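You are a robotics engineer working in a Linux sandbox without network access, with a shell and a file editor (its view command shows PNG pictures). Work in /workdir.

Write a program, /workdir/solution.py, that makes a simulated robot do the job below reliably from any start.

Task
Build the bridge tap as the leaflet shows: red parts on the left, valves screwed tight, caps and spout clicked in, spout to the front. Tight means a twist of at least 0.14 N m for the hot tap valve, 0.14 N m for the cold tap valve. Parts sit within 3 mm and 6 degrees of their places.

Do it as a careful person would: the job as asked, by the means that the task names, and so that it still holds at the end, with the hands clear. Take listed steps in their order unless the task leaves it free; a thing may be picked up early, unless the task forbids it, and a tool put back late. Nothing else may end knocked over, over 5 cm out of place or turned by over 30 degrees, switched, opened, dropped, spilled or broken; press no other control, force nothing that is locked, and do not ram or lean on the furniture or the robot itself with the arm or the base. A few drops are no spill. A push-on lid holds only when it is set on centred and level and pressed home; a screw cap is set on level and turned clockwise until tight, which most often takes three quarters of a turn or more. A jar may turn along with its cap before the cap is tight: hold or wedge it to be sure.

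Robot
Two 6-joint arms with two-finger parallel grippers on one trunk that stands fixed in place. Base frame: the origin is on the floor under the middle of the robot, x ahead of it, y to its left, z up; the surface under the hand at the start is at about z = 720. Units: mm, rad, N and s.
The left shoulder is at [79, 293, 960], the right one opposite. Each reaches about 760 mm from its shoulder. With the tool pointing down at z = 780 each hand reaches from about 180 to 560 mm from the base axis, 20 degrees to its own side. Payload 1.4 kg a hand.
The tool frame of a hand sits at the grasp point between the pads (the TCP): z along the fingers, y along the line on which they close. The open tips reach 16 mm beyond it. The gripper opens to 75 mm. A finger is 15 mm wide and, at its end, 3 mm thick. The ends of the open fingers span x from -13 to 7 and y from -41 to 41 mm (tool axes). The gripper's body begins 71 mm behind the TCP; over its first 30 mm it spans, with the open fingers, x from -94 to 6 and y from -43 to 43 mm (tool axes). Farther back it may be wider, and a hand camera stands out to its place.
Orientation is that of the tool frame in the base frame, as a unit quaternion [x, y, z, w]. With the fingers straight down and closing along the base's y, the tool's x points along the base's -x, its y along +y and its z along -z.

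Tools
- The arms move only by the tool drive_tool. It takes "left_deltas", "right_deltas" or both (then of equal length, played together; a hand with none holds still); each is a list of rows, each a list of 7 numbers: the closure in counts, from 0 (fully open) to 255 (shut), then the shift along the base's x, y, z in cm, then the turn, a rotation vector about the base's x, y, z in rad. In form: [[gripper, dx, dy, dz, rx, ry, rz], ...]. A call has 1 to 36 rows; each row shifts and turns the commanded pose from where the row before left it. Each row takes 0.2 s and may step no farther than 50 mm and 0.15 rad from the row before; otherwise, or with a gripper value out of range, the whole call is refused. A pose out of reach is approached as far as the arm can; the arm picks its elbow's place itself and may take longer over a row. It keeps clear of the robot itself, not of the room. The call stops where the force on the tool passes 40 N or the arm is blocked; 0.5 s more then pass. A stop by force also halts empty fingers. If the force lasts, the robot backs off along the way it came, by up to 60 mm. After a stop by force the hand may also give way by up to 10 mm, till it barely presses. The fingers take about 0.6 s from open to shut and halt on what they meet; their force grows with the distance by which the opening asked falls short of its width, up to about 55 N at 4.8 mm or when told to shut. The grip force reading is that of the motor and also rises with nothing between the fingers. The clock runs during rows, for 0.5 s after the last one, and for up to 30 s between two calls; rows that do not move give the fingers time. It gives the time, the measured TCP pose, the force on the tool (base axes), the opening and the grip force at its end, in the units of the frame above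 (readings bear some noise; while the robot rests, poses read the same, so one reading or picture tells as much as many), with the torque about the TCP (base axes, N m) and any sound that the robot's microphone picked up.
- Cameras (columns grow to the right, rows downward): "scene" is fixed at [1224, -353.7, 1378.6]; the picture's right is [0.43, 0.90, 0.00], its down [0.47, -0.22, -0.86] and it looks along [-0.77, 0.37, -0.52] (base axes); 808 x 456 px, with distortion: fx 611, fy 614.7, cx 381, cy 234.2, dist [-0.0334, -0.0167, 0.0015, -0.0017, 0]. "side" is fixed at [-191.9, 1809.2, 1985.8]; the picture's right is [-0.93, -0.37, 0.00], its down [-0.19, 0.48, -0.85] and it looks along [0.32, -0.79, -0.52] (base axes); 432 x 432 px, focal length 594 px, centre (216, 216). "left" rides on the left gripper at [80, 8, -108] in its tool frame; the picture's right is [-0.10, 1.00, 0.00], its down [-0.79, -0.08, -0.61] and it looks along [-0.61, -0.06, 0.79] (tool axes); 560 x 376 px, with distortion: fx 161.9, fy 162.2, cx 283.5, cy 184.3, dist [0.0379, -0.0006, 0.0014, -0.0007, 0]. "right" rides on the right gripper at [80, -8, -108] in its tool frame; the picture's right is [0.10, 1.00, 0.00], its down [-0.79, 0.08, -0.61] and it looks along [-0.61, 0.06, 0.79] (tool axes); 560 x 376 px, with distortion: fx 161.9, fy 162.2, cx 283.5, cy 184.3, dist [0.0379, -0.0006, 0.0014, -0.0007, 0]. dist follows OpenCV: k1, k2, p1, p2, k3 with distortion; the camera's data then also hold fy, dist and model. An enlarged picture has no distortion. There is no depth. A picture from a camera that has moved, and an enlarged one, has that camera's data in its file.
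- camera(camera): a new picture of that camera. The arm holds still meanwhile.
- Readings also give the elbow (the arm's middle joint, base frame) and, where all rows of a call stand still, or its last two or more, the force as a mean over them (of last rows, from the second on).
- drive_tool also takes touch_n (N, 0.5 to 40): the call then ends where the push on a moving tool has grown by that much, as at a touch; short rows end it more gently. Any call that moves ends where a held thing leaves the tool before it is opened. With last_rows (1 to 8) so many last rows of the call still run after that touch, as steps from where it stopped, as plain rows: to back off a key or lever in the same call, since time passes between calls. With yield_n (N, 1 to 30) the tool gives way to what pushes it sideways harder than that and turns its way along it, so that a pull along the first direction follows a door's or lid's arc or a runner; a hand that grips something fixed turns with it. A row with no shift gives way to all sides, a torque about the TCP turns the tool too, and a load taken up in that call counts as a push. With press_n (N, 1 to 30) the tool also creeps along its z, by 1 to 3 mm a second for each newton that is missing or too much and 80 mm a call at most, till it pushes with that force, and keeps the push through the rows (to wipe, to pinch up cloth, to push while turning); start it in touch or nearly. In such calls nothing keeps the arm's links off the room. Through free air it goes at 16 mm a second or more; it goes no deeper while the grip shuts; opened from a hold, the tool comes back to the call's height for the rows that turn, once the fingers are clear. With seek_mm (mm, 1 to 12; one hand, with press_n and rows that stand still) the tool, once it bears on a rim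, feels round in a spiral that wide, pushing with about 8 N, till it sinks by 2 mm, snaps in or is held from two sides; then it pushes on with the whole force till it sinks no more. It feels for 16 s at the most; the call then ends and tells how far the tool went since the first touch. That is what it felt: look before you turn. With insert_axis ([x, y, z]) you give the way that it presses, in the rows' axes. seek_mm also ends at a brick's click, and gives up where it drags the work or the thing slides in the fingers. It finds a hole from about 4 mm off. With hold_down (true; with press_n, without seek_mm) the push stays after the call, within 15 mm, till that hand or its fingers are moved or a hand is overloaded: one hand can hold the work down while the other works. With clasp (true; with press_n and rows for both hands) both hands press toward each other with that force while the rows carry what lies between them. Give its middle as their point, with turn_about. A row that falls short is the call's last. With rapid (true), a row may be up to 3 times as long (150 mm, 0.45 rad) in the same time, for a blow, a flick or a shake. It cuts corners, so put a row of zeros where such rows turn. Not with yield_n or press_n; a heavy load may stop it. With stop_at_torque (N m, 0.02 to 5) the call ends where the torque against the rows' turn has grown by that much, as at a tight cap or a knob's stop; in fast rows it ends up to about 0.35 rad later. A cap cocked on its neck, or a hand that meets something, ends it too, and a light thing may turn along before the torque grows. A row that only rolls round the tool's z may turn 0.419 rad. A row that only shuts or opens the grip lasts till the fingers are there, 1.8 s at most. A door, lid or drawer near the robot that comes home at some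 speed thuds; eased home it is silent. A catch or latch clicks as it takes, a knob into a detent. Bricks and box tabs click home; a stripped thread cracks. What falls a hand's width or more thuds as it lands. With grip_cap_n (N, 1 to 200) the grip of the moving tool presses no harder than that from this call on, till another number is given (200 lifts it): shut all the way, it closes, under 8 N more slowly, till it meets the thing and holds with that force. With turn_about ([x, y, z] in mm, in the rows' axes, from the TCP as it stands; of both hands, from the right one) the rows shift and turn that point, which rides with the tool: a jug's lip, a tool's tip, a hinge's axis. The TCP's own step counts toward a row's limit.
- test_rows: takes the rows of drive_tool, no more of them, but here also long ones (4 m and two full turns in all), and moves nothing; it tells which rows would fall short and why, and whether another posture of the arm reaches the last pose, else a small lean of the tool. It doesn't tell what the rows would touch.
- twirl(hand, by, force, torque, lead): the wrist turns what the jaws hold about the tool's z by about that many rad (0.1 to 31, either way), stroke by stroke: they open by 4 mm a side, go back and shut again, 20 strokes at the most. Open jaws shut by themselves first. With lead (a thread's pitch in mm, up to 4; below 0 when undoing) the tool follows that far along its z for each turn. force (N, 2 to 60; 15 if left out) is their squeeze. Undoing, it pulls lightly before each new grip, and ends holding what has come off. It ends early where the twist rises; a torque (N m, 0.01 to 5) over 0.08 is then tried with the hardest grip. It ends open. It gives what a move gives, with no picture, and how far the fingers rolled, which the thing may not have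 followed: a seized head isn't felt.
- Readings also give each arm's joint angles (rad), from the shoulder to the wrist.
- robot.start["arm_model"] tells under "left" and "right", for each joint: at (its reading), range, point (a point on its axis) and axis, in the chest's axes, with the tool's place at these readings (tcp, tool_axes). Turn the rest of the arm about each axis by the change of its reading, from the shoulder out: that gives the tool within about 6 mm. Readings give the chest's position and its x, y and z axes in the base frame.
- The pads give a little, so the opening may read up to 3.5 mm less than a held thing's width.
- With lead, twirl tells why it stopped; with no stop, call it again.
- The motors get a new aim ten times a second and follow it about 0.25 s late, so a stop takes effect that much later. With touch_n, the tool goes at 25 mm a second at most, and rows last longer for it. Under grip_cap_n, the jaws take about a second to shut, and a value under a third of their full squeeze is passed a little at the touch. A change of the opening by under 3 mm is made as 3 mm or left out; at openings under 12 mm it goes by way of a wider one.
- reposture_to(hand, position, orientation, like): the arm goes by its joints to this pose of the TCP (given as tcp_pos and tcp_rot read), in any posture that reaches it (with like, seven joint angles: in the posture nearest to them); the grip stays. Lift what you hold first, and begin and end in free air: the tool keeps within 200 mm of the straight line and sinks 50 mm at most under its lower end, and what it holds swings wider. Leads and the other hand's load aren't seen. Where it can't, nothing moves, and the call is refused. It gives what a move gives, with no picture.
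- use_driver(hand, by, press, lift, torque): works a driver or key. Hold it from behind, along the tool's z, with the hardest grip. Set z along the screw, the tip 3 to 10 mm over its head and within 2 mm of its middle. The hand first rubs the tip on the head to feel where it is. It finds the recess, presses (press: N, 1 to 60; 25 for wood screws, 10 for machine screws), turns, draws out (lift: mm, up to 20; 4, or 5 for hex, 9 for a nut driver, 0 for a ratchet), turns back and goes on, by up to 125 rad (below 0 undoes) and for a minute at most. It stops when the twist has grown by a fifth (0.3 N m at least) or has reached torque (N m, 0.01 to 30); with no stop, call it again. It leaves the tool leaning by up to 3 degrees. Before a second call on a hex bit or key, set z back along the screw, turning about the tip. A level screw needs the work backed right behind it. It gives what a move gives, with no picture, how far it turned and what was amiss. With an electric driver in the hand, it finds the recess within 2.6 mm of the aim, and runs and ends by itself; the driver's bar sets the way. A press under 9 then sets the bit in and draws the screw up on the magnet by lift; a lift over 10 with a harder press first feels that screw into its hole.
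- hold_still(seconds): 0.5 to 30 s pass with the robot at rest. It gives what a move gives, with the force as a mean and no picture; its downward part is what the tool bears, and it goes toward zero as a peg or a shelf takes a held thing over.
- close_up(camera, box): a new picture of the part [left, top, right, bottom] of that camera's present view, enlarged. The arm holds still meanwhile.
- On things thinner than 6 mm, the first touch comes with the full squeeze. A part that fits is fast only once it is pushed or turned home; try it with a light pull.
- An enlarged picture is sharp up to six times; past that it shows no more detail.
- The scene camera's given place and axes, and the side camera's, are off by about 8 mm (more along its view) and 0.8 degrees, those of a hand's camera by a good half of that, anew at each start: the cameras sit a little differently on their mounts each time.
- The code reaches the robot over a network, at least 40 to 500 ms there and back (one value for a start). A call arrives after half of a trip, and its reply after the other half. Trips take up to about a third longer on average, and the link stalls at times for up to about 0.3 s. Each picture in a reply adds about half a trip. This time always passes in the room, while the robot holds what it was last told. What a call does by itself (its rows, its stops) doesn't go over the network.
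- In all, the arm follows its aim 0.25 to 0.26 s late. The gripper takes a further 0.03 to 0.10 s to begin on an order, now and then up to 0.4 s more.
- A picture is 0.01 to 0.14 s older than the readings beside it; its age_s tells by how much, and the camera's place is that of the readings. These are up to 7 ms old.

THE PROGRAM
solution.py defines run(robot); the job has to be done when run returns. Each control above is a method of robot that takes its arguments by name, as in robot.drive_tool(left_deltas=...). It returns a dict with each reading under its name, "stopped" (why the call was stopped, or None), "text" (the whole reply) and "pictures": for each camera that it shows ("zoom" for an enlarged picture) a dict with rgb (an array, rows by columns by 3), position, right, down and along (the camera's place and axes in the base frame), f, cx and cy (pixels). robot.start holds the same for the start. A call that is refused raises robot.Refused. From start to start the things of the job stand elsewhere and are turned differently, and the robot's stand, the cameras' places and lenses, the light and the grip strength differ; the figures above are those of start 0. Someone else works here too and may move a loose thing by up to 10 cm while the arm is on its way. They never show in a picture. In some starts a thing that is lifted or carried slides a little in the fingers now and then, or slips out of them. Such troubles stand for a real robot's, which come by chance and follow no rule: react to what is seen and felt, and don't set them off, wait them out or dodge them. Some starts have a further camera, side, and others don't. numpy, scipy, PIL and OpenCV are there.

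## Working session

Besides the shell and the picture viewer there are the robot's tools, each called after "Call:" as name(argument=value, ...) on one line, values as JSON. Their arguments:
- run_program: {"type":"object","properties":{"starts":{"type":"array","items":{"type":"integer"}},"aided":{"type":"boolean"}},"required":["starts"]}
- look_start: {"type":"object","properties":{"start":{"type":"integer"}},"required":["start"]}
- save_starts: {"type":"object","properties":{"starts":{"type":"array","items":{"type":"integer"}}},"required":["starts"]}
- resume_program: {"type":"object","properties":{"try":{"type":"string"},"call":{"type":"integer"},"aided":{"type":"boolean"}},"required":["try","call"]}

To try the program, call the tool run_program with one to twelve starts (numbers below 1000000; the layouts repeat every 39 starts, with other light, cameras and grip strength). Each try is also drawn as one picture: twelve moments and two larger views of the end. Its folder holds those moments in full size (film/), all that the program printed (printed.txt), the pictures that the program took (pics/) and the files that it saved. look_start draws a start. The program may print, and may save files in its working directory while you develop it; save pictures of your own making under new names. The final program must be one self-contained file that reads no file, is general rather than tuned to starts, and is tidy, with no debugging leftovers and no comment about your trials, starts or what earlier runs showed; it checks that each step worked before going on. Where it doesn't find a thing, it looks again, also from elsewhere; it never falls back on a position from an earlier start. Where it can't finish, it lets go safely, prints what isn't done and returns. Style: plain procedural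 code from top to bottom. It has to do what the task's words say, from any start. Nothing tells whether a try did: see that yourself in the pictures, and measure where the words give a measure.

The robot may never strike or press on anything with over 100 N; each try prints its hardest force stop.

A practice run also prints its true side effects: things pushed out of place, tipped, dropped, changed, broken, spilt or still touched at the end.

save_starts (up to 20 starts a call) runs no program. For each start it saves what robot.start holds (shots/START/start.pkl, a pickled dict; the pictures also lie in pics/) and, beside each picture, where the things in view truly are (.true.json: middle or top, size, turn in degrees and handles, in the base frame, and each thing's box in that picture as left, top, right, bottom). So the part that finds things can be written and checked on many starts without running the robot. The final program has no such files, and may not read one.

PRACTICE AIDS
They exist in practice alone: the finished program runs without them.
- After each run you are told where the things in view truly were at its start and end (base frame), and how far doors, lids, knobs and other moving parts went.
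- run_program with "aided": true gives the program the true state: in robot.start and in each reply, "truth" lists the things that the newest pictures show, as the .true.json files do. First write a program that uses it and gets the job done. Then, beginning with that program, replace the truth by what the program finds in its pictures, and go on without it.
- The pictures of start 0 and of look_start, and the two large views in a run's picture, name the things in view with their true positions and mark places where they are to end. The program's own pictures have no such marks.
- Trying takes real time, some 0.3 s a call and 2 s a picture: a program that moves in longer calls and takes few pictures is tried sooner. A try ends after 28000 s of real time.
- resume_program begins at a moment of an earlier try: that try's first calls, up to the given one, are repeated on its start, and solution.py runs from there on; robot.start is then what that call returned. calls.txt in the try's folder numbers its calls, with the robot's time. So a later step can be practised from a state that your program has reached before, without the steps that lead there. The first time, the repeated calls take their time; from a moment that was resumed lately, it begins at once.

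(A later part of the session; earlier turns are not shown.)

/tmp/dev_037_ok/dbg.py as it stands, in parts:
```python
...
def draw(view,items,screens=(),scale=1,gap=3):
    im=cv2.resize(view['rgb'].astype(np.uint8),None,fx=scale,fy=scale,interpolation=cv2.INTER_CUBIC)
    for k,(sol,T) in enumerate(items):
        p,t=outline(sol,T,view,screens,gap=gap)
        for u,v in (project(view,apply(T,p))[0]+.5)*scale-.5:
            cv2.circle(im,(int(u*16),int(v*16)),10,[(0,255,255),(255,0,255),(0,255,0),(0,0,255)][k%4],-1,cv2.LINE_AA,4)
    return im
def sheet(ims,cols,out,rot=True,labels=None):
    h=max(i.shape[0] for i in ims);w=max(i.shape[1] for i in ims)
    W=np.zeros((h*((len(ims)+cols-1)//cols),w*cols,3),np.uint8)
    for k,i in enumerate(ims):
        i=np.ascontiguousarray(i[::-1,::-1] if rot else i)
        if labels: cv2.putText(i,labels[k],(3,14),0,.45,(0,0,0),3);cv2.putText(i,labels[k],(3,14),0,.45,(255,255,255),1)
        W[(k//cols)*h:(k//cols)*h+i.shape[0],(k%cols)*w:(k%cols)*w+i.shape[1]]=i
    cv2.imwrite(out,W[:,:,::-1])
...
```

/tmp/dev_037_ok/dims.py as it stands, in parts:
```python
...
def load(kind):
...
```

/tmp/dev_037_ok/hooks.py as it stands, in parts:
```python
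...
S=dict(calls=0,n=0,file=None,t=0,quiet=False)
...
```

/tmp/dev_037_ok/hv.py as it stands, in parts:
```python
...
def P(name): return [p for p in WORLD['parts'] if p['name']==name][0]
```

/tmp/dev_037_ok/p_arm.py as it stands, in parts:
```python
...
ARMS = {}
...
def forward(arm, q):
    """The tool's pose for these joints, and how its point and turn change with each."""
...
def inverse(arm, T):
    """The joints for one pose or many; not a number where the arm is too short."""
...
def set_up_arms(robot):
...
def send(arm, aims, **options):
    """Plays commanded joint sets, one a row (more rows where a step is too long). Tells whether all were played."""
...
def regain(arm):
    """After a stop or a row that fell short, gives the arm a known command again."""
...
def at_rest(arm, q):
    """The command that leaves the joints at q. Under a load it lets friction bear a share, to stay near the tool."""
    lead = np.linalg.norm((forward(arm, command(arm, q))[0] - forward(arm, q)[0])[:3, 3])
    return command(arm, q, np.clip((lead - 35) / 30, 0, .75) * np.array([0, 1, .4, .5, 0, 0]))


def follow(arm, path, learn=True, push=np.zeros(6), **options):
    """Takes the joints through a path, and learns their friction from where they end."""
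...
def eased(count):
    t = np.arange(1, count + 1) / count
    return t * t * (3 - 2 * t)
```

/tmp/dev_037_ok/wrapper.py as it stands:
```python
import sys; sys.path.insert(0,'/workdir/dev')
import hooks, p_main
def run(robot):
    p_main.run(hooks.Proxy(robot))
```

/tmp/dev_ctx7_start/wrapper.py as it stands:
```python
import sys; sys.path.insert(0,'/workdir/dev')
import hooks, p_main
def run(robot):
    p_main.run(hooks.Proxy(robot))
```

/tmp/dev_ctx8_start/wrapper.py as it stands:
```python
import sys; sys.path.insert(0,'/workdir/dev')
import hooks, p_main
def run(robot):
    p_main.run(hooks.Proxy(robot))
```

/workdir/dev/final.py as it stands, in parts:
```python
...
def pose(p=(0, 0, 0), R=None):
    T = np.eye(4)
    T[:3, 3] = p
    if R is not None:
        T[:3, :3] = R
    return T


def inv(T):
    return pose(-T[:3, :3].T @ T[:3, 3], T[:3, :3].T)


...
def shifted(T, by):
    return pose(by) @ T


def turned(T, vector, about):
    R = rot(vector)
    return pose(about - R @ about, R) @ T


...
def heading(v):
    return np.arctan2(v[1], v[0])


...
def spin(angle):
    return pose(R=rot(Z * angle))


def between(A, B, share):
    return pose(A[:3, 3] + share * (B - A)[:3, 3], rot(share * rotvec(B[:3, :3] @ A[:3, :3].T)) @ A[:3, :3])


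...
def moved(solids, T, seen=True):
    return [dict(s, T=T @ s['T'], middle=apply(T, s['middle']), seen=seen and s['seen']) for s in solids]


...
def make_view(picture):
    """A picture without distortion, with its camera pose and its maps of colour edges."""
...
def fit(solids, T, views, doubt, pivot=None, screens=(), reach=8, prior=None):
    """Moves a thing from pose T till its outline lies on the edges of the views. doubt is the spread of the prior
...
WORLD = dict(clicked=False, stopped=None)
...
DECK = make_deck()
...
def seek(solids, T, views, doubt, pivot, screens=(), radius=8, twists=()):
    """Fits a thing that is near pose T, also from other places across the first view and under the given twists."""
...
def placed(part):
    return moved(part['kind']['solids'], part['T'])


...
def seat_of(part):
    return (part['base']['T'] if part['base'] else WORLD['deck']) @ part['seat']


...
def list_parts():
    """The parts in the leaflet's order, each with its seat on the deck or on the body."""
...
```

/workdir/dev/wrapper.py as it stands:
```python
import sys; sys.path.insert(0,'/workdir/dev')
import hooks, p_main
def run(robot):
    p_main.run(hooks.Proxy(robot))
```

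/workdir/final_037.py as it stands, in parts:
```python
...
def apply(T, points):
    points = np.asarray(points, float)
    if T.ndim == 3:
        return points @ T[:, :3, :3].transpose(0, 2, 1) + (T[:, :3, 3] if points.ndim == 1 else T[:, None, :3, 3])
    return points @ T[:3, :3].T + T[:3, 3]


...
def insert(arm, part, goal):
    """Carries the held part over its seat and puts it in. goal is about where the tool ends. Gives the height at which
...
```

```bash
cd /workdir; cat dev/p_fit.py | sed -n 45,117p; cat dev/dbg.py; cat dev/hv.py; grep -n "def list_parts" -A32 dev/p_start.py dev/p_find.py; cat py
```

```text
def pixel_rates(view, T, points, normal, pivot):
    """How fast outline points cross the picture as the thing shifts, and turns about the pivot."""
    world = apply(T, points)
    c = apply(inv(view['T']), world)
    g = np.c_[normal, -(normal * c[:, :2]).sum(1) / c[:, 2]] * (view['f'] / c[:, 2:]) @ view['T'][:3, :3].T
    return np.c_[g, np.cross(world - pivot, g)]


def fit(solids, T, views, doubt, pivot=None, screens=(), reach=8, prior=None):
    """Moves a thing from pose T till its outline lies on the edges of the views. doubt is the spread of the prior
    pose (three shifts, three turns about the pivot). Gives the pose, the share of outline found and the spread left."""
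    prior = T if prior is None else prior
    local = np.zeros(3) if pivot is None else pivot
    stiffness = np.diag(1 / np.square(doubt))
    share, info = 0.0, stiffness
    for width in [w for w in (reach, reach / 2) if w > 3] + [3, 2]:
        pivot, rates, offsets, weights = apply(T, local), [], [], []
        for view in views:
            points, tangents = outline(solids, T, view, screens)
            if len(points) > 8:
                uv, normal = across(view, T, points, tangents)
                offset, weight = edges_near(view, uv, normal, int(1.5 * width) + 1)
                rates.append(pixel_rates(view, T, points, normal, pivot))
                offsets.append(offset)
                weights.append(weight)
        if not rates:
            return T, 0.0, np.array(doubt, float)
        rates, offsets, weights = map(np.concatenate, (rates, offsets, weights))
        off = np.r_[pivot - apply(prior, local), rotvec(T[:3, :3] @ prior[:3, :3].T)]
        step = np.zeros(6)
        for sigma in width * np.array([.6, .5, .42, .36, .3, .3]):
            miss = offsets - (rates @ step)[:, None]
            belief = weights * np.exp(-.5 * (miss / sigma) ** 2)
            total = belief.sum(1)
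            trust = total / (total + .15) / (3 * sigma ** 2)
            info = rates.T @ (rates * trust[:, None]) + stiffness
            pull = rates.T @ (trust * (belief * miss).sum(1) / (total + 1e-9)) - stiffness @ (off + step)
            step += np.linalg.solve(info, pull)
        share = float((weights * np.exp(-.5 * (offsets - (rates @ step)[:, None]) ** 2)).max(1).mean())
        T = shifted(turned(T, step[3:], pivot), step[:3])
    return T, share, np.sqrt(np.diag(np.linalg.inv(info)))


def coarse_map(view, blur):
    if ('coarse', blur) not in view:
        e = view['edges']
        soft = e[..., :2] / (e[..., 2:] + 6 + cv2.GaussianBlur(e[..., 2], (0, 0), 2.5)[..., None])
        view['coarse', blur] = cv2.GaussianBlur(soft, (0, 0), blur * .7)
    return view['coarse', blur]


def slide(solids, T, view, radius, pivot, screens=(), blur=2, keep=1):
    """The best places for a thing when it is slid across the view by up to radius (mm): (score, pose) each."""
    points, tangents = outline(solids, T, view, screens)
    if len(points) < 12:
        return []
    some = np.linspace(0, len(points) - 1, min(len(points), 220)).astype(int)
    uv, n = across(view, T, points[some], tangents[some])
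    scale = view['f'] / project(view, apply(T, pivot))[1]
    half = int(radius * scale / blur) + 1
    edge = half * blur
    field = coarse_map(view, blur)
    padded = cv2.copyMakeBorder(field, edge, edge + 1, edge, edge + 1, cv2.BORDER_CONSTANT)
    score = np.zeros((2 * half + 1, 2 * half + 1, 2), np.float32)
    wanted = np.c_[n[:, 0] ** 2 - n[:, 1] ** 2, 2 * n[:, 0] * n[:, 1]].astype(np.float32)
    for (u, v), w in zip(np.round(uv).astype(int), wanted):
        score += padded[v:v + 2 * edge + 1:blur, u:u + 2 * edge + 1:blur] * w
    score = score.sum(2) / len(uv)
    v, u = np.nonzero(score >= cv2.dilate(score, np.ones((5, 5), np.uint8)))
    best = np.argsort(-score[v, u])[:keep]
    return [(float(score[v[k], u[k]]), shifted(T, view['T'][:3, :2] @ [u[k] - half, v[k] - half] * blur / scale))
            for k in best]
from p_fit import *
import pickle,glob
def draw(view,items,screens=(),scale=1,gap=3):
    im=cv2.resize(view['rgb'].astype(np.uint8),None,fx=scale,fy=scale,interpolation=cv2.INTER_CUBIC)
    for k,(sol,T) in enumerate(items):
        p,t=outline(sol,T,view,screens,gap=gap)
        for u,v in (project(view,apply(T,p))[0]+.5)*scale-.5:
            cv2.circle(im,(int(u*16),int(v*16)),10,[(0,255,255),(255,0,255),(0,255,0),(0,0,255)][k%4],-1,cv2.LINE_AA,4)
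    return im
def sheet(ims,cols,out,rot=True,labels=None):
    h=max(i.shape[0] for i in ims);w=max(i.shape[1] for i in ims)
    W=np.zeros((h*((len(ims)+cols-1)//cols),w*cols,3),np.uint8)
    for k,i in enumerate(ims):
        i=np.ascontiguousarray(i[::-1,::-1] if rot else i)
        if labels: cv2.putText(i,labels[k],(3,14),0,.45,(0,0,0),3);cv2.putText(i,labels[k],(3,14),0,.45,(255,255,255),1)
        W[(k//cols)*h:(k//cols)*h+i.shape[0],(k%cols)*w:(k%cols)*w+i.shape[1]]=i
    cv2.imwrite(out,W[:,:,::-1])
def crop(im,uv,size):
    x,y=int(uv[0]-size/2),int(uv[1]-size/2)
    return cv2.warpAffine(im,np.float32([[1,0,-x],[0,1,-y]]),(size,size))
import sys;sys.path.insert(0,'/workdir/dev')
import hooks,pickle,glob,dbg
from p_main import *
def loadv(run,n,gap=19.2):
    v,Ts,label=pickle.load(open('/workdir/runs/%s/v/%03d.pkl'%(run,n),'rb'))
    T=v['T'];w=make_view(dict(rgb=cv2.imdecode(v['png'],1),position=T[:3,3],right=T[:3,0],down=T[:3,1],along=T[:3,2],f=v['f'],cx=v['c'][0]+.5,cy=v['c'][1]+.5))
    w.update({k:x for k,x in v.items() if k!='png'});w['hand']=moved(make_gripper(gap),v['tool'],False)
    return w,Ts,label
def state(run,call):
    ms=sorted(glob.glob('/workdir/runs/%s/m/*.pkl'%run));m=[x for x in ms if int(x[-8:-4])<=call][-1]
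    hooks.restore(m);return m
def P(name): return [p for p in WORLD['parts'] if p['name']==name][0]
dev/p_start.py:8:def list_parts():
dev/p_start.py-9-    """The parts in the leaflet's order, each with its seat on the deck or on the body."""
dev/p_start.py-10-    def part(sort, base, side, height):
dev/p_start.py-11-        return dict(name={1: 'hot ', -1: 'cold ', 0: ''}[side] + sort, sort=sort, kind=KINDS[sort], base=base, side=side,
dev/p_start.py-12-                    seat=pose([0, 90 * side, height]), T=None, evidence=0, moves=0, failures=[], rest=[], lay=[],
dev/p_start.py-13-                    seated=False, tight=sort != 'valve', square=sort not in SQUARE)
dev/p_start.py-14-
dev/p_start.py-15-    body = part('body', None, 0, 12)
dev/p_start.py-16-    parts = [part('flange', None, 1, 0), part('flange', None, -1, 0), body]
dev/p_start.py-17-    for sort, height in (('valve', 70), ('shroud', 70), ('handle', 94), ('cap', 110.8)):
dev/p_start.py-18-        parts += [part(sort, body, 1, height), part(sort, body, -1, height)]
dev/p_start.py-19-    return parts + [part('bush', body, 0, 52), part('spout', body, 0, 63.5)]
dev/p_start.py-20-
dev/p_start.py-21-
dev/p_start.py-22-def find_deck():
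dev/p_start.py-23-    """Looks for the deck from one place after another."""
dev/p_start.py-24-    for hand, y, pitch in (('left', 60, .45), ('left', 170, .55), ('right', -60, .45), ('right', -170, .55)):
dev/p_start.py-25-        arm = take_turn(hand)
dev/p_start.py-26-        travel(arm, tool_pose([350, y, 1000], -y / 600, pitch))
dev/p_start.py-27-        view = look(arm, np.array([(x, y, 720 - TABLE) for x in (470, 760) for y in (-280, 300)]), 0)
dev/p_start.py-28-        T, share = fit_deck(view, [turned(pose([x, y, 720 - TABLE]), view['T'][:3, 2] * twist, view['T'][:3, 3])
dev/p_start.py-29-                                   for x in (530, 610, 690) for y in range(-160, 161, 80)
dev/p_start.py-30-                                   for twist in (-.07, -.025, .025, .07)], 45)
dev/p_start.py-31-        show(view, [(DECK, T)] if share else [], 'first %.2f' % share)  # dev
dev/p_start.py-32-        if share > .48:
dev/p_start.py-33-            WORLD['deck'] = pose(T[:3, 3], rot(Z * heading(T[:3, 0])))
dev/p_start.py-34-            arm['sightings'][tuple(view['q'])] = inv(view['T']) @ T
dev/p_start.py-35-            calibrate()
dev/p_start.py-36-            return True
dev/p_start.py-37-    return False
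dev/p_start.py-38-
dev/p_start.py-39-
dev/p_start.py-40-def deck_viewpoints(arm, count):
#!/bin/bash
PYTHONPATH=$PYTHONPATH:/workdir/dev exec python3 "$@"
```

```bash
cd /workdir; cat > /tmp/yaw.py <<'E'
from hv import *
import json
WORLD.update(deck=pose([560.5,110,770]),parts=list_parts())
for p in WORLD['parts']:
    p['T']=seat_of(p);p['seated']=True
sp=P('spout');ims=[]
rest=[s for p in WORLD['parts'][:-1] for s in placed(p)]+moved(DECK,WORLD['deck'])
for n in (914,915,939,940,955,956,971,972,986,987,1002,1003):
    d=json.load(open('runs/038_start50/pics/%d_zoom.json'%n));d['rgb']=cv2.imread('runs/038_start50/pics/%d_zoom.png'%n)[:,:,::-1]
    v=make_view(d);c=np.array([560,110,850.]);loc=moved(rest,pose(-c))
    best=max((seek(loc,turned(pose(c),v['T'][:3,2]*a,c),[v],[15,15,15,.05,.05,.05],np.zeros(3),placed(sp),35) for a in(-.06,-.03,0,.03,.06)),key=lambda f:f[1])
    T=best[0]
    for _ in range(2): T,sh,_=fit(loc,T,[v],[15,15,15,.05,.05,.05],None,placed(sp),6)
    W=T@pose(-c);S=W@seat_of(sp)
    res=[fit(sp['kind']['solids'],S@spin(np.radians(a)),[v],[.6,.6,2,.004,.004,.2],None,moved(rest,W),10) for a in (0,-8,8,-16,16)]
    print(n,'work %.2f'%sh,[('%.1f'%np.degrees(heading((inv(S)@r[0])[:3,0])),'%.2f'%r[1]) for r in res])
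    ims.append(dbg.draw(v,[(loc,T),(sp['kind']['solids'],max(res,key=lambda r:r[1])[0])],gap=7))
dbg.sheet(ims,4,'/tmp/m.png')
E
./py /tmp/yaw.py
```

```text
914 work 0.48 [('7.8', '0.57'), ('-4.8', '0.24'), ('7.8', '0.58'), ('-13.9', '0.21'), ('20.1', '0.32')]
915 work 0.49 [('7.8', '0.59'), ('-5.1', '0.23'), ('7.7', '0.60'), ('-14.0', '0.20'), ('20.1', '0.29')]
939 work 0.44 [('7.5', '0.54'), ('-6.1', '0.32'), ('7.6', '0.58'), ('-9.8', '0.34'), ('7.6', '0.58')]
940 work 0.41 [('7.6', '0.53'), ('-7.8', '0.32'), ('7.6', '0.54'), ('-9.7', '0.35'), ('12.7', '0.30')]
955 work 0.49 [('7.5', '0.57'), ('-6.3', '0.21'), ('7.6', '0.57'), ('-14.8', '0.20'), ('19.7', '0.30')]
956 work 0.49 [('7.5', '0.59'), ('-5.7', '0.24'), ('7.5', '0.60'), ('-14.3', '0.21'), ('19.8', '0.31')]
971 work 0.44 [('-6.2', '0.33'), ('-7.2', '0.32'), ('7.5', '0.57'), ('-10.1', '0.35'), ('7.5', '0.58')]
972 work 0.39 [('7.6', '0.53'), ('-9.7', '0.35'), ('7.6', '0.54'), ('-9.5', '0.35'), ('15.0', '0.28')]
986 work 0.49 [('7.5', '0.55'), ('-5.3', '0.22'), ('7.5', '0.56'), ('-14.4', '0.20'), ('19.4', '0.29')]
987 work 0.50 [('7.5', '0.58'), ('-6.7', '0.21'), ('7.5', '0.58'), ('-14.6', '0.21'), ('19.0', '0.26')]
1002 work 0.44 [('-6.4', '0.30'), ('-8.6', '0.32'), ('7.6', '0.56'), ('-8.8', '0.32'), ('7.6', '0.56')]
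1003 work 0.40 [('0.0', '0.26'), ('-8.5', '0.31'), ('7.7', '0.53'), ('-8.2', '0.31'), ('12.5', '0.29')]
```

View /tmp/m.png

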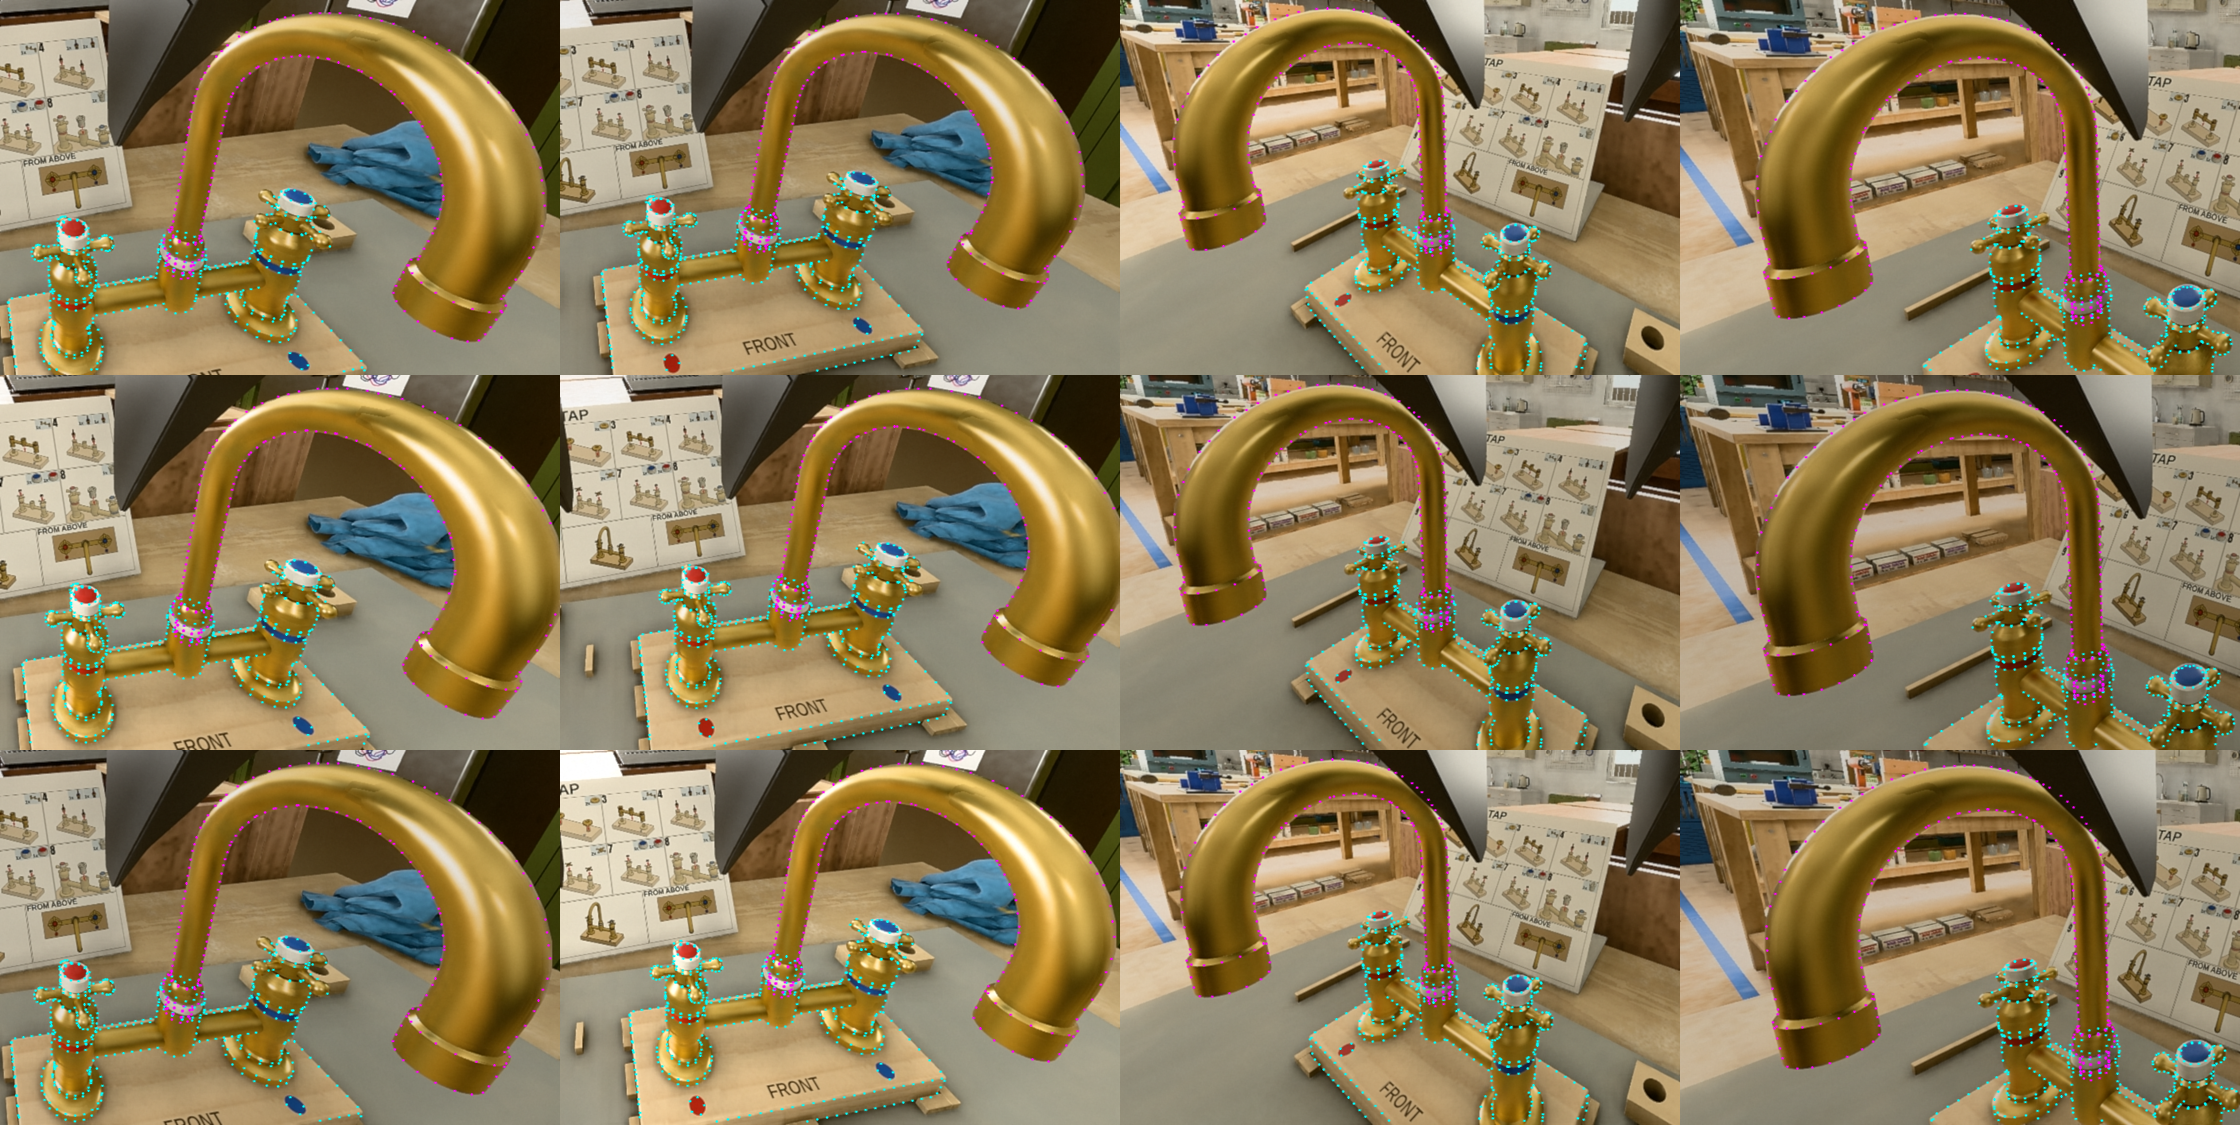

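```bash
cd /workdir; grep -c reposture runs/038_start50/calls.txt; for d in runs/03[2-7]_start*; do [ -f $d/log.txt ] || continue; awk '/MARK end/{f=1} f' $d/log.txt | grep -E "gripped|seated|lean|REPLY" | sed -E 's/^\[[0-9]+ [0-9]+\] //; s/off \[[^]]*\]//' | awk -v d=$d '{a=a" | "substr($0,1,60)} END{if (a ~ /gripped/) print d, a}'; done | cut -c1-1100
```

```text
4
runs/034_start6  | #249 seated 0.54 0.18  h -0.6 yaw 7.6 | #250 seated 0.46 0.53  h -0.3 yaw -0.1 | #251 seated 0.37 0.08  h 3.3 yaw 11.2 | #252 seated 0.51 0.22  h -0.5 yaw 32.0 | #253 seated 0.44 0.11  h 3.5 yaw 12.5 | #254 seated 0.52 0.59  h -0.6 yaw 35.6 | gripped hot handle 21.80 22.60 | #257 seated 0.42 0.06  h 4.2 yaw 19.5 | #258 seated 0.52 0.45  h -0.5 yaw 0.7 | #259 seated 0.44 0.16  h 3.6 yaw 17.3 | #260 seated 0.40 0.09  h -0.6 yaw 7.9
runs/036_start35  | #250 lean 0.33 -4.0 [6.9 1.  0.4] | gripped spout 19.20 19.40 | #253 lean 0.31 -2.4 [ 3.7  1.9 -0.2] | gripped spout 19.20 19.40 | #256 lean 0.38 -3.0 [ 7.7  1.2 -1.3] | gripped spout 19.20 19.40 | #259 lean 0.34 -1.9 [ 3.3  0.8 -0.8] | #260 seated 0.37 0.36  h -3.9 yaw -1.7 | #261 lean 0.33 -1.7 [ 0.9 -0.1  3.1] | #262 seated 0.58 0.49  h -0.6 yaw 91.4 | #263 lean 0.40 -1.7 [2.4 4.2 0.7] | #264 seated 0.55 0.53  h -0.5 yaw 90.5
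runs/037_start37  | #297 lean 0.35 -0.1 [ 2.4  0.2 -1. ] | #298 seated 0.33 0.47  h -1.4 yaw 2.2 | #299 lean 0.35 0.7 [ 2.2  2.1 -1.2] | #300 seated 0.50 0.47  h -0.4 yaw 101.6 | gripped cold handle 22.00 22.60 | #303 lean 0.42 0.3 [ 3.1 -1.6 -1.2] | #304 seated 0.49 0.47  h -0.4 yaw 89.6 | #305 lean 0.38 0.4 [ 2.3  2.6 -1.1] | #306 seated 0.53 0.40  h -0.5 yaw 90.1
```

```bash
cd /workdir
cat > solution.py <<'E'
import sys; sys.path.insert(0,'/workdir/dev')
from p_arm import *
np.set_printoptions(precision=2,suppress=True,linewidth=200)
def tell(tag,arm):
    r=WORLD['robot'].camera(camera='scene');t=r['truth'];t=t['things'] if isinstance(t,dict) else t
    T=forward(arm,arm['q'])[0]
    print(tag,'az %.1f'%np.degrees(heading(T[:3,1])),T[:3,3],'gap',arm['gap'],arm['force'],WORLD['stopped'],[(x['name'][-5:],x['centre'],x.get('yaw')) for x in t if x['name'][-5:] in('spout',' bush',' body')],[l for l in WORLD['reply']['text'].split('\n') if 'heard' in l])
def run(robot):
    set_up_arms(robot);arm=ARMS['right'];arm['grip']=255
    regain(arm);tell('start',arm)
    T0=forward(arm,arm['q'])[0];ax=apply(T0,[0,0,9]);last=0
    print(T0)
    for a in (-.07,-.13,-.2,-.28,-.36,-.2,0,.15):
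        P=np.array([turned(T0,Z*(last+(a-last)*t),ax) for t in eased(6)]);last=a
        follow(arm,inverse(arm,P),False);tell('%.2f'%a,arm)
E
```

```text
(no output)
```

Call:
resume_program(try="038_start50", call=863, aided=true)

```text
start 50: the program ran to its end; ended at 1620 s after 18 calls; force stops 0; side effects: bridge tap spout is still touched; picture: runs/039_start50/film.png
truly, at the start (base frame, mm): deck flange middle [458.0, 67.0, 744.0], turned 175.0 degrees; deck flange middle [402.0, 427.0, 744.0], turned -139.0 degrees; bridge body middle [318.0, 41.0, 769.0], turned 135.0 degrees; valve shroud middle [603.0, -140.0, 750.0], turned -26.0 degrees; cross handle middle [495.0, -95.0, 746.0], turned -90.0 degrees; valve shroud middle [325.0, -147.0, 732.0], turned -26.0 degrees; cross handle middle [456.0, -218.0, 746.0], turned 128.0 degrees; spout bush middle [410.0, 262.0, 755.0], turned -29.0 degrees; hot tap valve middle [655.0, -85.0, 774.0], turned -90.0 degrees; hot index cap middle [401.0, -91.0, 744.0], turned 85.0 degrees; cold tap valve middle [655.0, -150.0, 774.0], turned -90.0 degrees; cold index cap middle [420.0, -145.0, 744.0], turned -90.0 degrees; swan neck spout middle [611.0, 387.0, 760.0], turned 110.0 degrees; oak tap deck middle [560.0, 110.0, 770.0], turned -90.0 degrees; tap kit board middle [540.0, 110.0, 740.0], turned -90.0 degrees
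truly, at the end (base frame, mm): deck flange middle [561.0, 20.0, 774.0], turned 175.0 degrees; deck flange middle [561.0, 200.0, 774.0], turned -170.0 degrees; bridge body middle [561.0, 109.0, 819.0], turned -90.0 degrees; valve shroud middle [562.0, 19.0, 862.0], turned -9.0 degrees; cross handle middle [560.0, 199.0, 882.0], turned -90.0 degrees; valve shroud middle [560.0, 199.0, 862.0], turned 27.0 degrees; cross handle middle [561.0, 19.0, 882.0], turned -179.0 degrees; spout bush middle [561.0, 109.0, 850.0], turned -46.0 degrees; hot tap valve middle [560.0, 199.0, 864.0], turned -74.0 degrees; hot index cap middle [560.0, 199.0, 897.0], turned 115.0 degrees; cold tap valve middle [562.0, 19.0, 864.0], turned -75.0 degrees; cold index cap middle [562.0, 19.0, 897.0], turned -113.0 degrees; swan neck spout middle [502.0, 101.0, 950.0], turned -82.0 degrees; oak tap deck middle [561.0, 110.0, 770.0], turned -90.0 degrees; tap kit board middle [540.0, 110.0, 740.0], turned -90.0 degrees; bridge tap leaflet middle [850.0, 261.0, 853.0], turned -86.0 degrees
start az 158.5 [556.  100.5 923.7] gap 19.3 [ 0.   -0.1   0.4   0.03 -0.02 -0.08] None [(' body', [562.0, 109.0, 819.0], -90.0), (' bush', [562.0, 109.0, 850.0], -46.0), ('spout', [503.0, 101.0, 950.0], -82.0)] []
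[[ -0.08  -0.93   0.36 556.  ]
 [ -0.08   0.37   0.93 100.5 ]
 [ -0.99   0.05  -0.1  923.7 ]
 [  0.     0.     0.     1.  ]]
-0.07 az 156.2 [553.4 102.4 924. ] gap 19.3 [ 2.2   0.7  -0.2   0.07  0.03  0.28] None [(' body', [561.0, 109.0, 819.0], -90.0), (' bush', [561.0, 109.0, 850.0], -46.0), ('spout', [501.0, 102.0, 950.0], -82.0)] []
-0.13 az 153.1 [552.9 102.9 924. ] gap 19.3 [ 2.    0.5   0.    0.05 -0.01  0.43] None [(' body', [560.0, 109.0, 819.0], -90.0), (' bush', [560.0, 109.0, 850.0], -47.0), ('spout', [500.0, 102.0, 950.0], -83.0)] []
-0.20 az 149.7 [551.6 103.5 924. ] gap 19.3 [ 4.    1.1   0.2  -0.03  0.03  0.61] None [(' body', [560.0, 110.0, 819.0], -90.0), (' bush', [560.0, 109.0, 850.0], -47.0), ('spout', [499.0, 102.0, 950.0], -83.0)] []
-0.28 az 144.2 [551.2 104.  924. ] gap 19.3 [ 1.7   0.2   0.4   0.04 -0.1   0.35] None [(' body', [560.0, 110.0, 819.0], -90.0), (' bush', [560.0, 110.0, 850.0], -47.0), ('spout', [499.0, 102.0, 949.0], -83.0)] []
-0.36 az 139.7 [551.6 105.  924.3] gap 19.3 [ 1.1   0.5   0.2   0.08 -0.08  0.37] None [(' body', [560.0, 110.0, 819.0], -90.0), (' bush', [560.0, 110.0, 850.0], -47.0), ('spout', [499.0, 102.0, 950.0], -83.0)] []
-0.20 az 145.4 [555.1 101.5 923.7] gap 19.3 [-2.2   0.9   0.9   0.06 -0.01 -0.33] None [(' body', [561.0, 109.0, 819.0], -90.0), (' bush', [561.0, 109.0, 850.0], -46.0), ('spout', [502.0, 101.0, 950.0], -82.0)] []
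0.00 az 157.5 [556.6 100.9 923.9] gap 19.3 [-2.9  -0.4   0.5  -0.06 -0.12 -0.46] None [(' body', [561.0, 109.0, 819.0], -90.0), (' bush', [561.0, 109.0, 850.0], -46.0), ('spout', [502.0, 101.0, 950.0], -82.0)] []
0.15 az 165.9 [557.7 101.1 923.7] gap 19.3 [-2.9  -0.2  -0.2   0.01 -0.14 -0.34] None [(' body', [561.0, 109.0, 819.0], -90.0), (' bush', [561.0, 109.0, 850.0], -46.0), ('spout', [502.0, 101.0, 950.0], -82.0)] []
```

```bash
cd /workdir; cat > solution.py <<'E'
import sys; sys.path.insert(0,'/workdir/dev')
from p_arm import *
np.set_printoptions(precision=2,suppress=True,linewidth=200)
def tell(tag,arm):
    r=WORLD['robot'].camera(camera='scene');t=r['truth'];t=t['things'] if isinstance(t,dict) else t
    T=forward(arm,arm['q'])[0]
    print(tag,'az %.1f'%np.degrees(heading(T[:3,1])),T[:3,3],'gap',arm['gap'],arm['force'],WORLD['stopped'],[(x['name'][-5:],x['centre'],x.get('yaw')) for x in t if x['name'][-5:] in('spout',' bush',' body')],[l for l in WORLD['reply']['text'].split('\n') if 'heard' in l])
def go(arm,G,n=10):
    T=forward(arm,arm['q'])[0]
    follow(arm,inverse(arm,np.array([between(T,G,t) for t in eased(n)])))
def run(robot):
    set_up_arms(robot);arm=ARMS['right'];arm['grip']=255
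    regain(arm)
    T0=forward(arm,arm['q'])[0];ax=apply(T0,[0,0,9])
    arm['grip']=60;send(arm,[at_rest(arm,arm['q'])]*3)
    go(arm,T0@pose(-50*Z))
    G=shifted(turned(T0,Z*.3,ax),[-119,-16,50])
    go(arm,G@pose(-50*Z),16);go(arm,G);go(arm,G,2);tell('at',arm)
    arm['grip']=255;send(arm,[at_rest(arm,arm['q'])]*3);tell('shut',arm)
    T0=forward(arm,arm['q'])[0];last=0
    for a in (-.04,-.08,-.12,-.16,-.2,-.25):
        P=np.array([turned(T0,Z*(last+(a-last)*t),ax) for t in eased(5)]);last=a
        follow(arm,inverse(arm,P),False);tell('%.2f'%a,arm)
    send(arm,[at_rest(arm,arm['q'])]*2)
    arm['grip']=60;send(arm,[at_rest(arm,arm['q'])]*3)
    go(arm,forward(arm,arm['q'])[0]@pose(-50*Z));tell('end',arm)
E
```

```text
(no output)
```

Call:
resume_program(try="038_start50", call=863, aided=true)

```text
start 50: the program ran to its end; ended at 1634 s after 25 calls; force stops 0; side effects: none; picture: runs/040_start50/film.png
truly, at the start (base frame, mm): deck flange middle [458.0, 67.0, 744.0], turned 175.0 degrees; deck flange middle [402.0, 427.0, 744.0], turned -139.0 degrees; bridge body middle [318.0, 41.0, 769.0], turned 135.0 degrees; valve shroud middle [603.0, -140.0, 750.0], turned -26.0 degrees; cross handle middle [495.0, -95.0, 746.0], turned -90.0 degrees; valve shroud middle [325.0, -147.0, 732.0], turned -26.0 degrees; cross handle middle [456.0, -218.0, 746.0], turned 128.0 degrees; spout bush middle [410.0, 262.0, 755.0], turned -29.0 degrees; hot tap valve middle [655.0, -85.0, 774.0], turned -90.0 degrees; hot index cap middle [401.0, -91.0, 744.0], turned 85.0 degrees; cold tap valve middle [655.0, -150.0, 774.0], turned -90.0 degrees; cold index cap middle [420.0, -145.0, 744.0], turned -90.0 degrees; swan neck spout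 middle [611.0, 387.0, 760.0], turned 110.0 degrees; oak tap deck middle [560.0, 110.0, 770.0], turned -90.0 degrees; tap kit board middle [540.0, 110.0, 740.0], turned -90.0 degrees
truly, at the end (base frame, mm): deck flange middle [560.0, 20.0, 774.0], turned 174.0 degrees; deck flange middle [560.0, 201.0, 774.0], turned -170.0 degrees; bridge body middle [561.0, 110.0, 819.0], turned -90.0 degrees; valve shroud middle [561.0, 20.0, 862.0], turned -9.0 degrees; cross handle middle [561.0, 199.0, 882.0], turned -91.0 degrees; valve shroud middle [561.0, 200.0, 862.0], turned 26.0 degrees; cross handle middle [561.0, 20.0, 882.0], turned -180.0 degrees; spout bush middle [561.0, 110.0, 850.0], turned -46.0 degrees; hot index cap middle [561.0, 200.0, 897.0], turned 114.0 degrees; cold index cap middle [560.0, 20.0, 897.0], turned -114.0 degrees; swan neck spout middle [502.0, 102.0, 950.0], turned -82.0 degrees; oak tap deck middle [560.0, 110.0, 770.0], turned -90.0 degrees; tap kit board middle [540.0, 110.0, 740.0], turned -90.0 degrees
at az 175.5 [439.7  82.9 972.6] gap 57.1 [ 0.4   0.   -0.9   0.01  0.    0.  ] None [(' body', [561.0, 109.0, 819.0], -90.0), (' bush', [562.0, 109.0, 850.0], -46.0), ('spout', [503.0, 101.0, 950.0], -82.0)] []
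shut az 175.7 [439.2  82.6 972.6] gap 21.8 [ 0.1  -0.6   0.4   0.11 -0.11 -0.02] None [(' body', [562.0, 109.0, 819.0], -90.0), (' bush', [562.0, 109.0, 850.0], -46.0), ('spout', [503.0, 102.0, 951.0], -82.0)] []
-0.04 az 175.0 [437.   84.8 972.2] gap 21.8 [ 2.4  -0.8  -0.1  -0.04  0.01  0.4 ] None [(' body', [561.0, 110.0, 819.0], -90.0), (' bush', [561.0, 109.0, 850.0], -47.0), ('spout', [502.0, 102.0, 950.0], -83.0)] []
-0.08 az 173.0 [436.9  86.  972.3] gap 21.8 [ 0.8  -3.9   0.2   0.06 -0.03  0.55] None [(' body', [561.0, 110.0, 819.0], -91.0), (' bush', [561.0, 110.0, 850.0], -47.0), ('spout', [502.0, 102.0, 950.0], -83.0)] []
-0.12 az 171.0 [436.6  87.3 972.3] gap 21.8 [ 0.5  -7.9   1.2  -0.02 -0.02  0.59] None [(' body', [561.0, 110.0, 819.0], -91.0), (' bush', [561.0, 110.0, 850.0], -47.0), ('spout', [502.0, 102.0, 950.0], -83.0)] []
-0.16 az 169.0 [436.1  89.3 972.8] gap 21.8 [ -2.4  -10.6    1.9   -0.08  -0.13   0.49] None [(' body', [560.0, 110.0, 819.0], -91.0), (' bush', [561.0, 110.0, 850.0], -47.0), ('spout', [502.0, 103.0, 951.0], -83.0)] []
-0.20 az 166.1 [436.7  91.6 974.2] gap 22.1 [ -4.1  -13.8    3.3   -0.11  -0.06   0.41] None [(' body', [560.0, 111.0, 820.0], -91.0), (' bush', [561.0, 111.0, 850.0], -47.0), ('spout', [503.0, 105.0, 952.0], -83.0)] []
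-0.25 az 162.9 [439.3  97.7 979. ] gap 22.1 [ -5.3  -13.1    5.    -0.21   0.14   0.26] None [(' body', [561.0, 112.0, 823.0], -91.0), (' bush', [562.0, 113.0, 854.0], -47.0), ('spout', [505.0, 109.0, 956.0], -83.0)] []
end az 163.0 [427.4  49.3 985.5] gap 57.1 [ 1.4   1.1   0.1   0.   -0.02 -0.03] None [(' body', [561.0, 110.0, 819.0], -90.0), (' bush', [561.0, 110.0, 850.0], -46.0), ('spout', [502.0, 102.0, 950.0], -82.0)] []
```

```bash
cd /workdir
cp dev/wrapper.py solution.py; for d in runs/03[67]_start*; do [ -f $d/log.txt ] || continue; echo -n "$d "; awk '/MARK spout/{f=1} f' $d/log.txt | grep -E "PLAN|LOST|line up|seated|MARK end" | sed -E 's/^\[[0-9]+ [0-9]+\] //; s/off \[[^]]*\]//' | awk '/PLAN/{print} /LOST/{print} /line up/{l=$0} /MARK end/{e=1} /seated/&&e&&!s{s=$0} END{print l; print s}' | tr '\n' '|' | cut -c1-330; echo; done
```

```text
runs/036_start16 PLAN spout -20.56 left  None 209 [0, 140] -12.60 -7.96 0 0|line up 2  6.48 tilt [0.5  0.4  0.11]|#245 seated 0.49 0.59  h -0.9 yaw -0.8|

runs/036_start18 ||

runs/036_start19 PLAN spout -32.03 left  [307.82 443.57 728.71] 172 [0, 930] -3.63 -inf 0 0|PLAN spout -13.25 left  None 172 [0, 91] -4.03 -9.21 0 0|line up 3  8.41 tilt [-0.7  -0.21  0.27]|#425 seated 0.47 0.64  h -0.8 yaw 2.2|

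runs/036_start21 ||

runs/036_start25 PLAN spout -19.47 left  None 181 [0, 116] -11.52 -7.95 0 0|line up 4  6.77 tilt [ 0.57 -0.31  1.04]|#233 seated 0.45 0.53  h -0.9 yaw -0.8|

runs/036_start27 PLAN spout -15.96 left  None 148 [0, 116] -11.07 -4.90 0 0|line up 1  9.37 tilt [0.43 0.13 0.51]|#244 seated 0.46 0.65  h -1.1 yaw -1.6|

runs/036_start29 PLAN spout -30.06 left  [307.82 370.77 736.23] 251 [0, 930] -3.89 -inf 0 0|PLAN spout -15.50 left  None 251 [0, 115] -3.71 -11.79 0 0|line up 17  -5.66 tilt [ 1.43 -1.68  0.07]||

runs/036_start30 ||

runs/036_start32 PLAN spout -32.49 left  [307.82 423.09 728.68] 257 [0, 930] -3.89 -inf 0 0|PLAN spout -12.98 left  None 257 [0, 91] -4.00 -8.99 0 0|line up 3  7.92 tilt [-0.97 -0.15 -1.08]|#263 seated 0.44 0.58  h -1.0 yaw 1.7|

runs/036_start35 PLAN spout -20.07 left  None 287 [0, 165] -11.42 -8.65 0 0|line up 6  8.60 tilt [1.05 0.62 0.19]|#260 seated 0.37 0.36  h -3.9 yaw -1.7|

runs/036_start37 ||

runs/036_start6 PLAN spout -30.66 left  [307.82 397.59 730.12] 252 [0, 930] -4.09 -inf 0 0|PLAN spout -12.18 left  None 252 [0, 91] -3.89 -8.29 0 0|line up 2  9.02 tilt [-0.8  -0.16 -0.17]|#241 seated 0.42 0.55  h -1.1 yaw 0.3|

runs/037_start0 PLAN spout -18.18 left  None 165 [0, 116] -11.32 -6.87 0 0|line up 4  6.64 tilt [0.72 0.03 0.61]|#234 seated 0.43 0.52  h -1.2 yaw -0.1|

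runs/037_start1 PLAN spout -17.88 left  None 186 [0, 116] -11.25 -6.63 0 0|line up 2  9.66 tilt [ 0.14  0.43 -0.77]|#248 seated 0.41 0.57  h -1.1 yaw -0.7|

runs/037_start18 PLAN spout -51.83 left  [460.94  43.68 732.72] 336 [0, 1386] -12.67 -inf 0 0|PLAN spout -23.37 right  None 336 [1, 125] -4.25 -19.12 0 0|PLAN spout -36.19 right  [282.94  29.84 732.72] 336 [1, 498] -1.61 -inf 0 0|PLAN spout -25.41 left  None 336 [0, 139] -3.76 -21.65 0 0|line up 9  9.11 tilt [-0.76 -1.16  0.97]|#281 seated 0.43 

runs/037_start21 PLAN spout -19.58 left  None 285 [0, 165] -11.39 -8.18 0 0|line up 4  8.51 tilt [ 0.29  0.37 -0.03]|#212 seated 0.40 0.53  h -0.8 yaw -0.4|

runs/037_start29 PLAN spout -22.24 left  None 255 [0, 141] -11.36 -10.87 0 0|line up 2  6.68 tilt [-0.03 -0.04 -0.65]|#239 seated 0.43 0.55  h -1.0 yaw -0.0|

runs/037_start30 PLAN spout -32.20 left  [307.82 373.64 729.74] 252 [0, 930] -4.39 -inf 0 0|PLAN spout -12.15 left  None 252 [0, 91] -3.79 -8.36 0 0|line up 7  7.61 tilt [-0.9  -0.34  0.01]|#233 seated 0.43 0.46  h -0.3 yaw -0.8|

runs/037_start35 PLAN spout -22.00 left  None 287 [0, 141] -11.17 -10.83 0 0|line up 1  6.47 tilt [ 0.37  0.49 -0.05]|#244 seated 0.49 0.65  h -2.0 yaw -0.2|

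runs/037_start37 PLAN spout -21.77 left  None 223 [0, 141] -11.11 -10.66 0 0|line up 7  9.08 tilt [-0.27  0.5  -0.92]|#298 seated 0.33 0.47  h -1.4 yaw 2.2|

runs/037_start4 PLAN spout -14.94 left  None 177 [0, 140] -4.11 -10.83 0 0|line up 4  6.51 tilt [0.57 0.3  0.36]|#236 seated 0.48 0.61  h -1.4 yaw -0.1|

runs/037_start5 PLAN spout -19.45 left  None 121 [0, 116] -11.47 -7.98 0 0|PLAN spout -23.11 left  None 121 [0, 140] -11.63 -11.48 0 0|PLAN spout -30.60 left  None 121 [0, 140] -19.12 -11.48 0 0|PLAN spout -34.00 left  None 121 [0, 116] -26.01 -7.98 0 0|PLAN spout -39.79 left  [ 592.38 -155.93  753.31] 121 [0, 882] -1.78 -inf 0 0|PLAN spout -31

runs/037_start7 PLAN spout -19.94 left  None 180 [0, 140] -12.20 -7.75 0 0|line up 2  5.71 tilt [ 0.45 -0.18  0.48]|#237 seated 0.47 0.65  h -1.1 yaw -2.4|

runs/037_start9 PLAN spout -17.52 left  None 187 [0, 116] -11.24 -6.28 0 0|line up 2  7.71 tilt [-0.35  0.31 -0.45]|#232 seated 0.45 0.56  h -1.2 yaw -0.1|
```

```bash
cd /workdir; cat > /tmp/sheet.py <<'E'
import cv2,numpy as np,sys,glob,os
run,a,b=sys.argv[1],int(sys.argv[2]),int(sys.argv[3]);W=int(sys.argv[4]) if len(sys.argv)>4 else 300;cols=1800//W
fs=sorted([f for f in glob.glob('/workdir/runs/%s/pics/*_zoom.png'%run) if a<=int(os.path.basename(f)[:-9])<=b],key=lambda f:int(os.path.basename(f)[:-9]))
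ims=[]
for f in fs:
    im=cv2.imread(f)[::-1,::-1];im=cv2.resize(im,(W,W*376//560),interpolation=cv2.INTER_AREA)
    for c,w in(((0,0,0),3),((255,255,255),1)): cv2.putText(im,os.path.basename(f)[:-9],(3,14),0,.5,c,w)
    ims.append(im)
ims+=[ims[0]*0]*(-len(ims)%cols)
cv2.imwrite('/tmp/m.png',np.vstack([np.hstack(ims[i:i+cols]) for i in range(0,len(ims),cols)]))
E
python3 /tmp/sheet.py 038_start50 825 900
```

```text
(no output)
```

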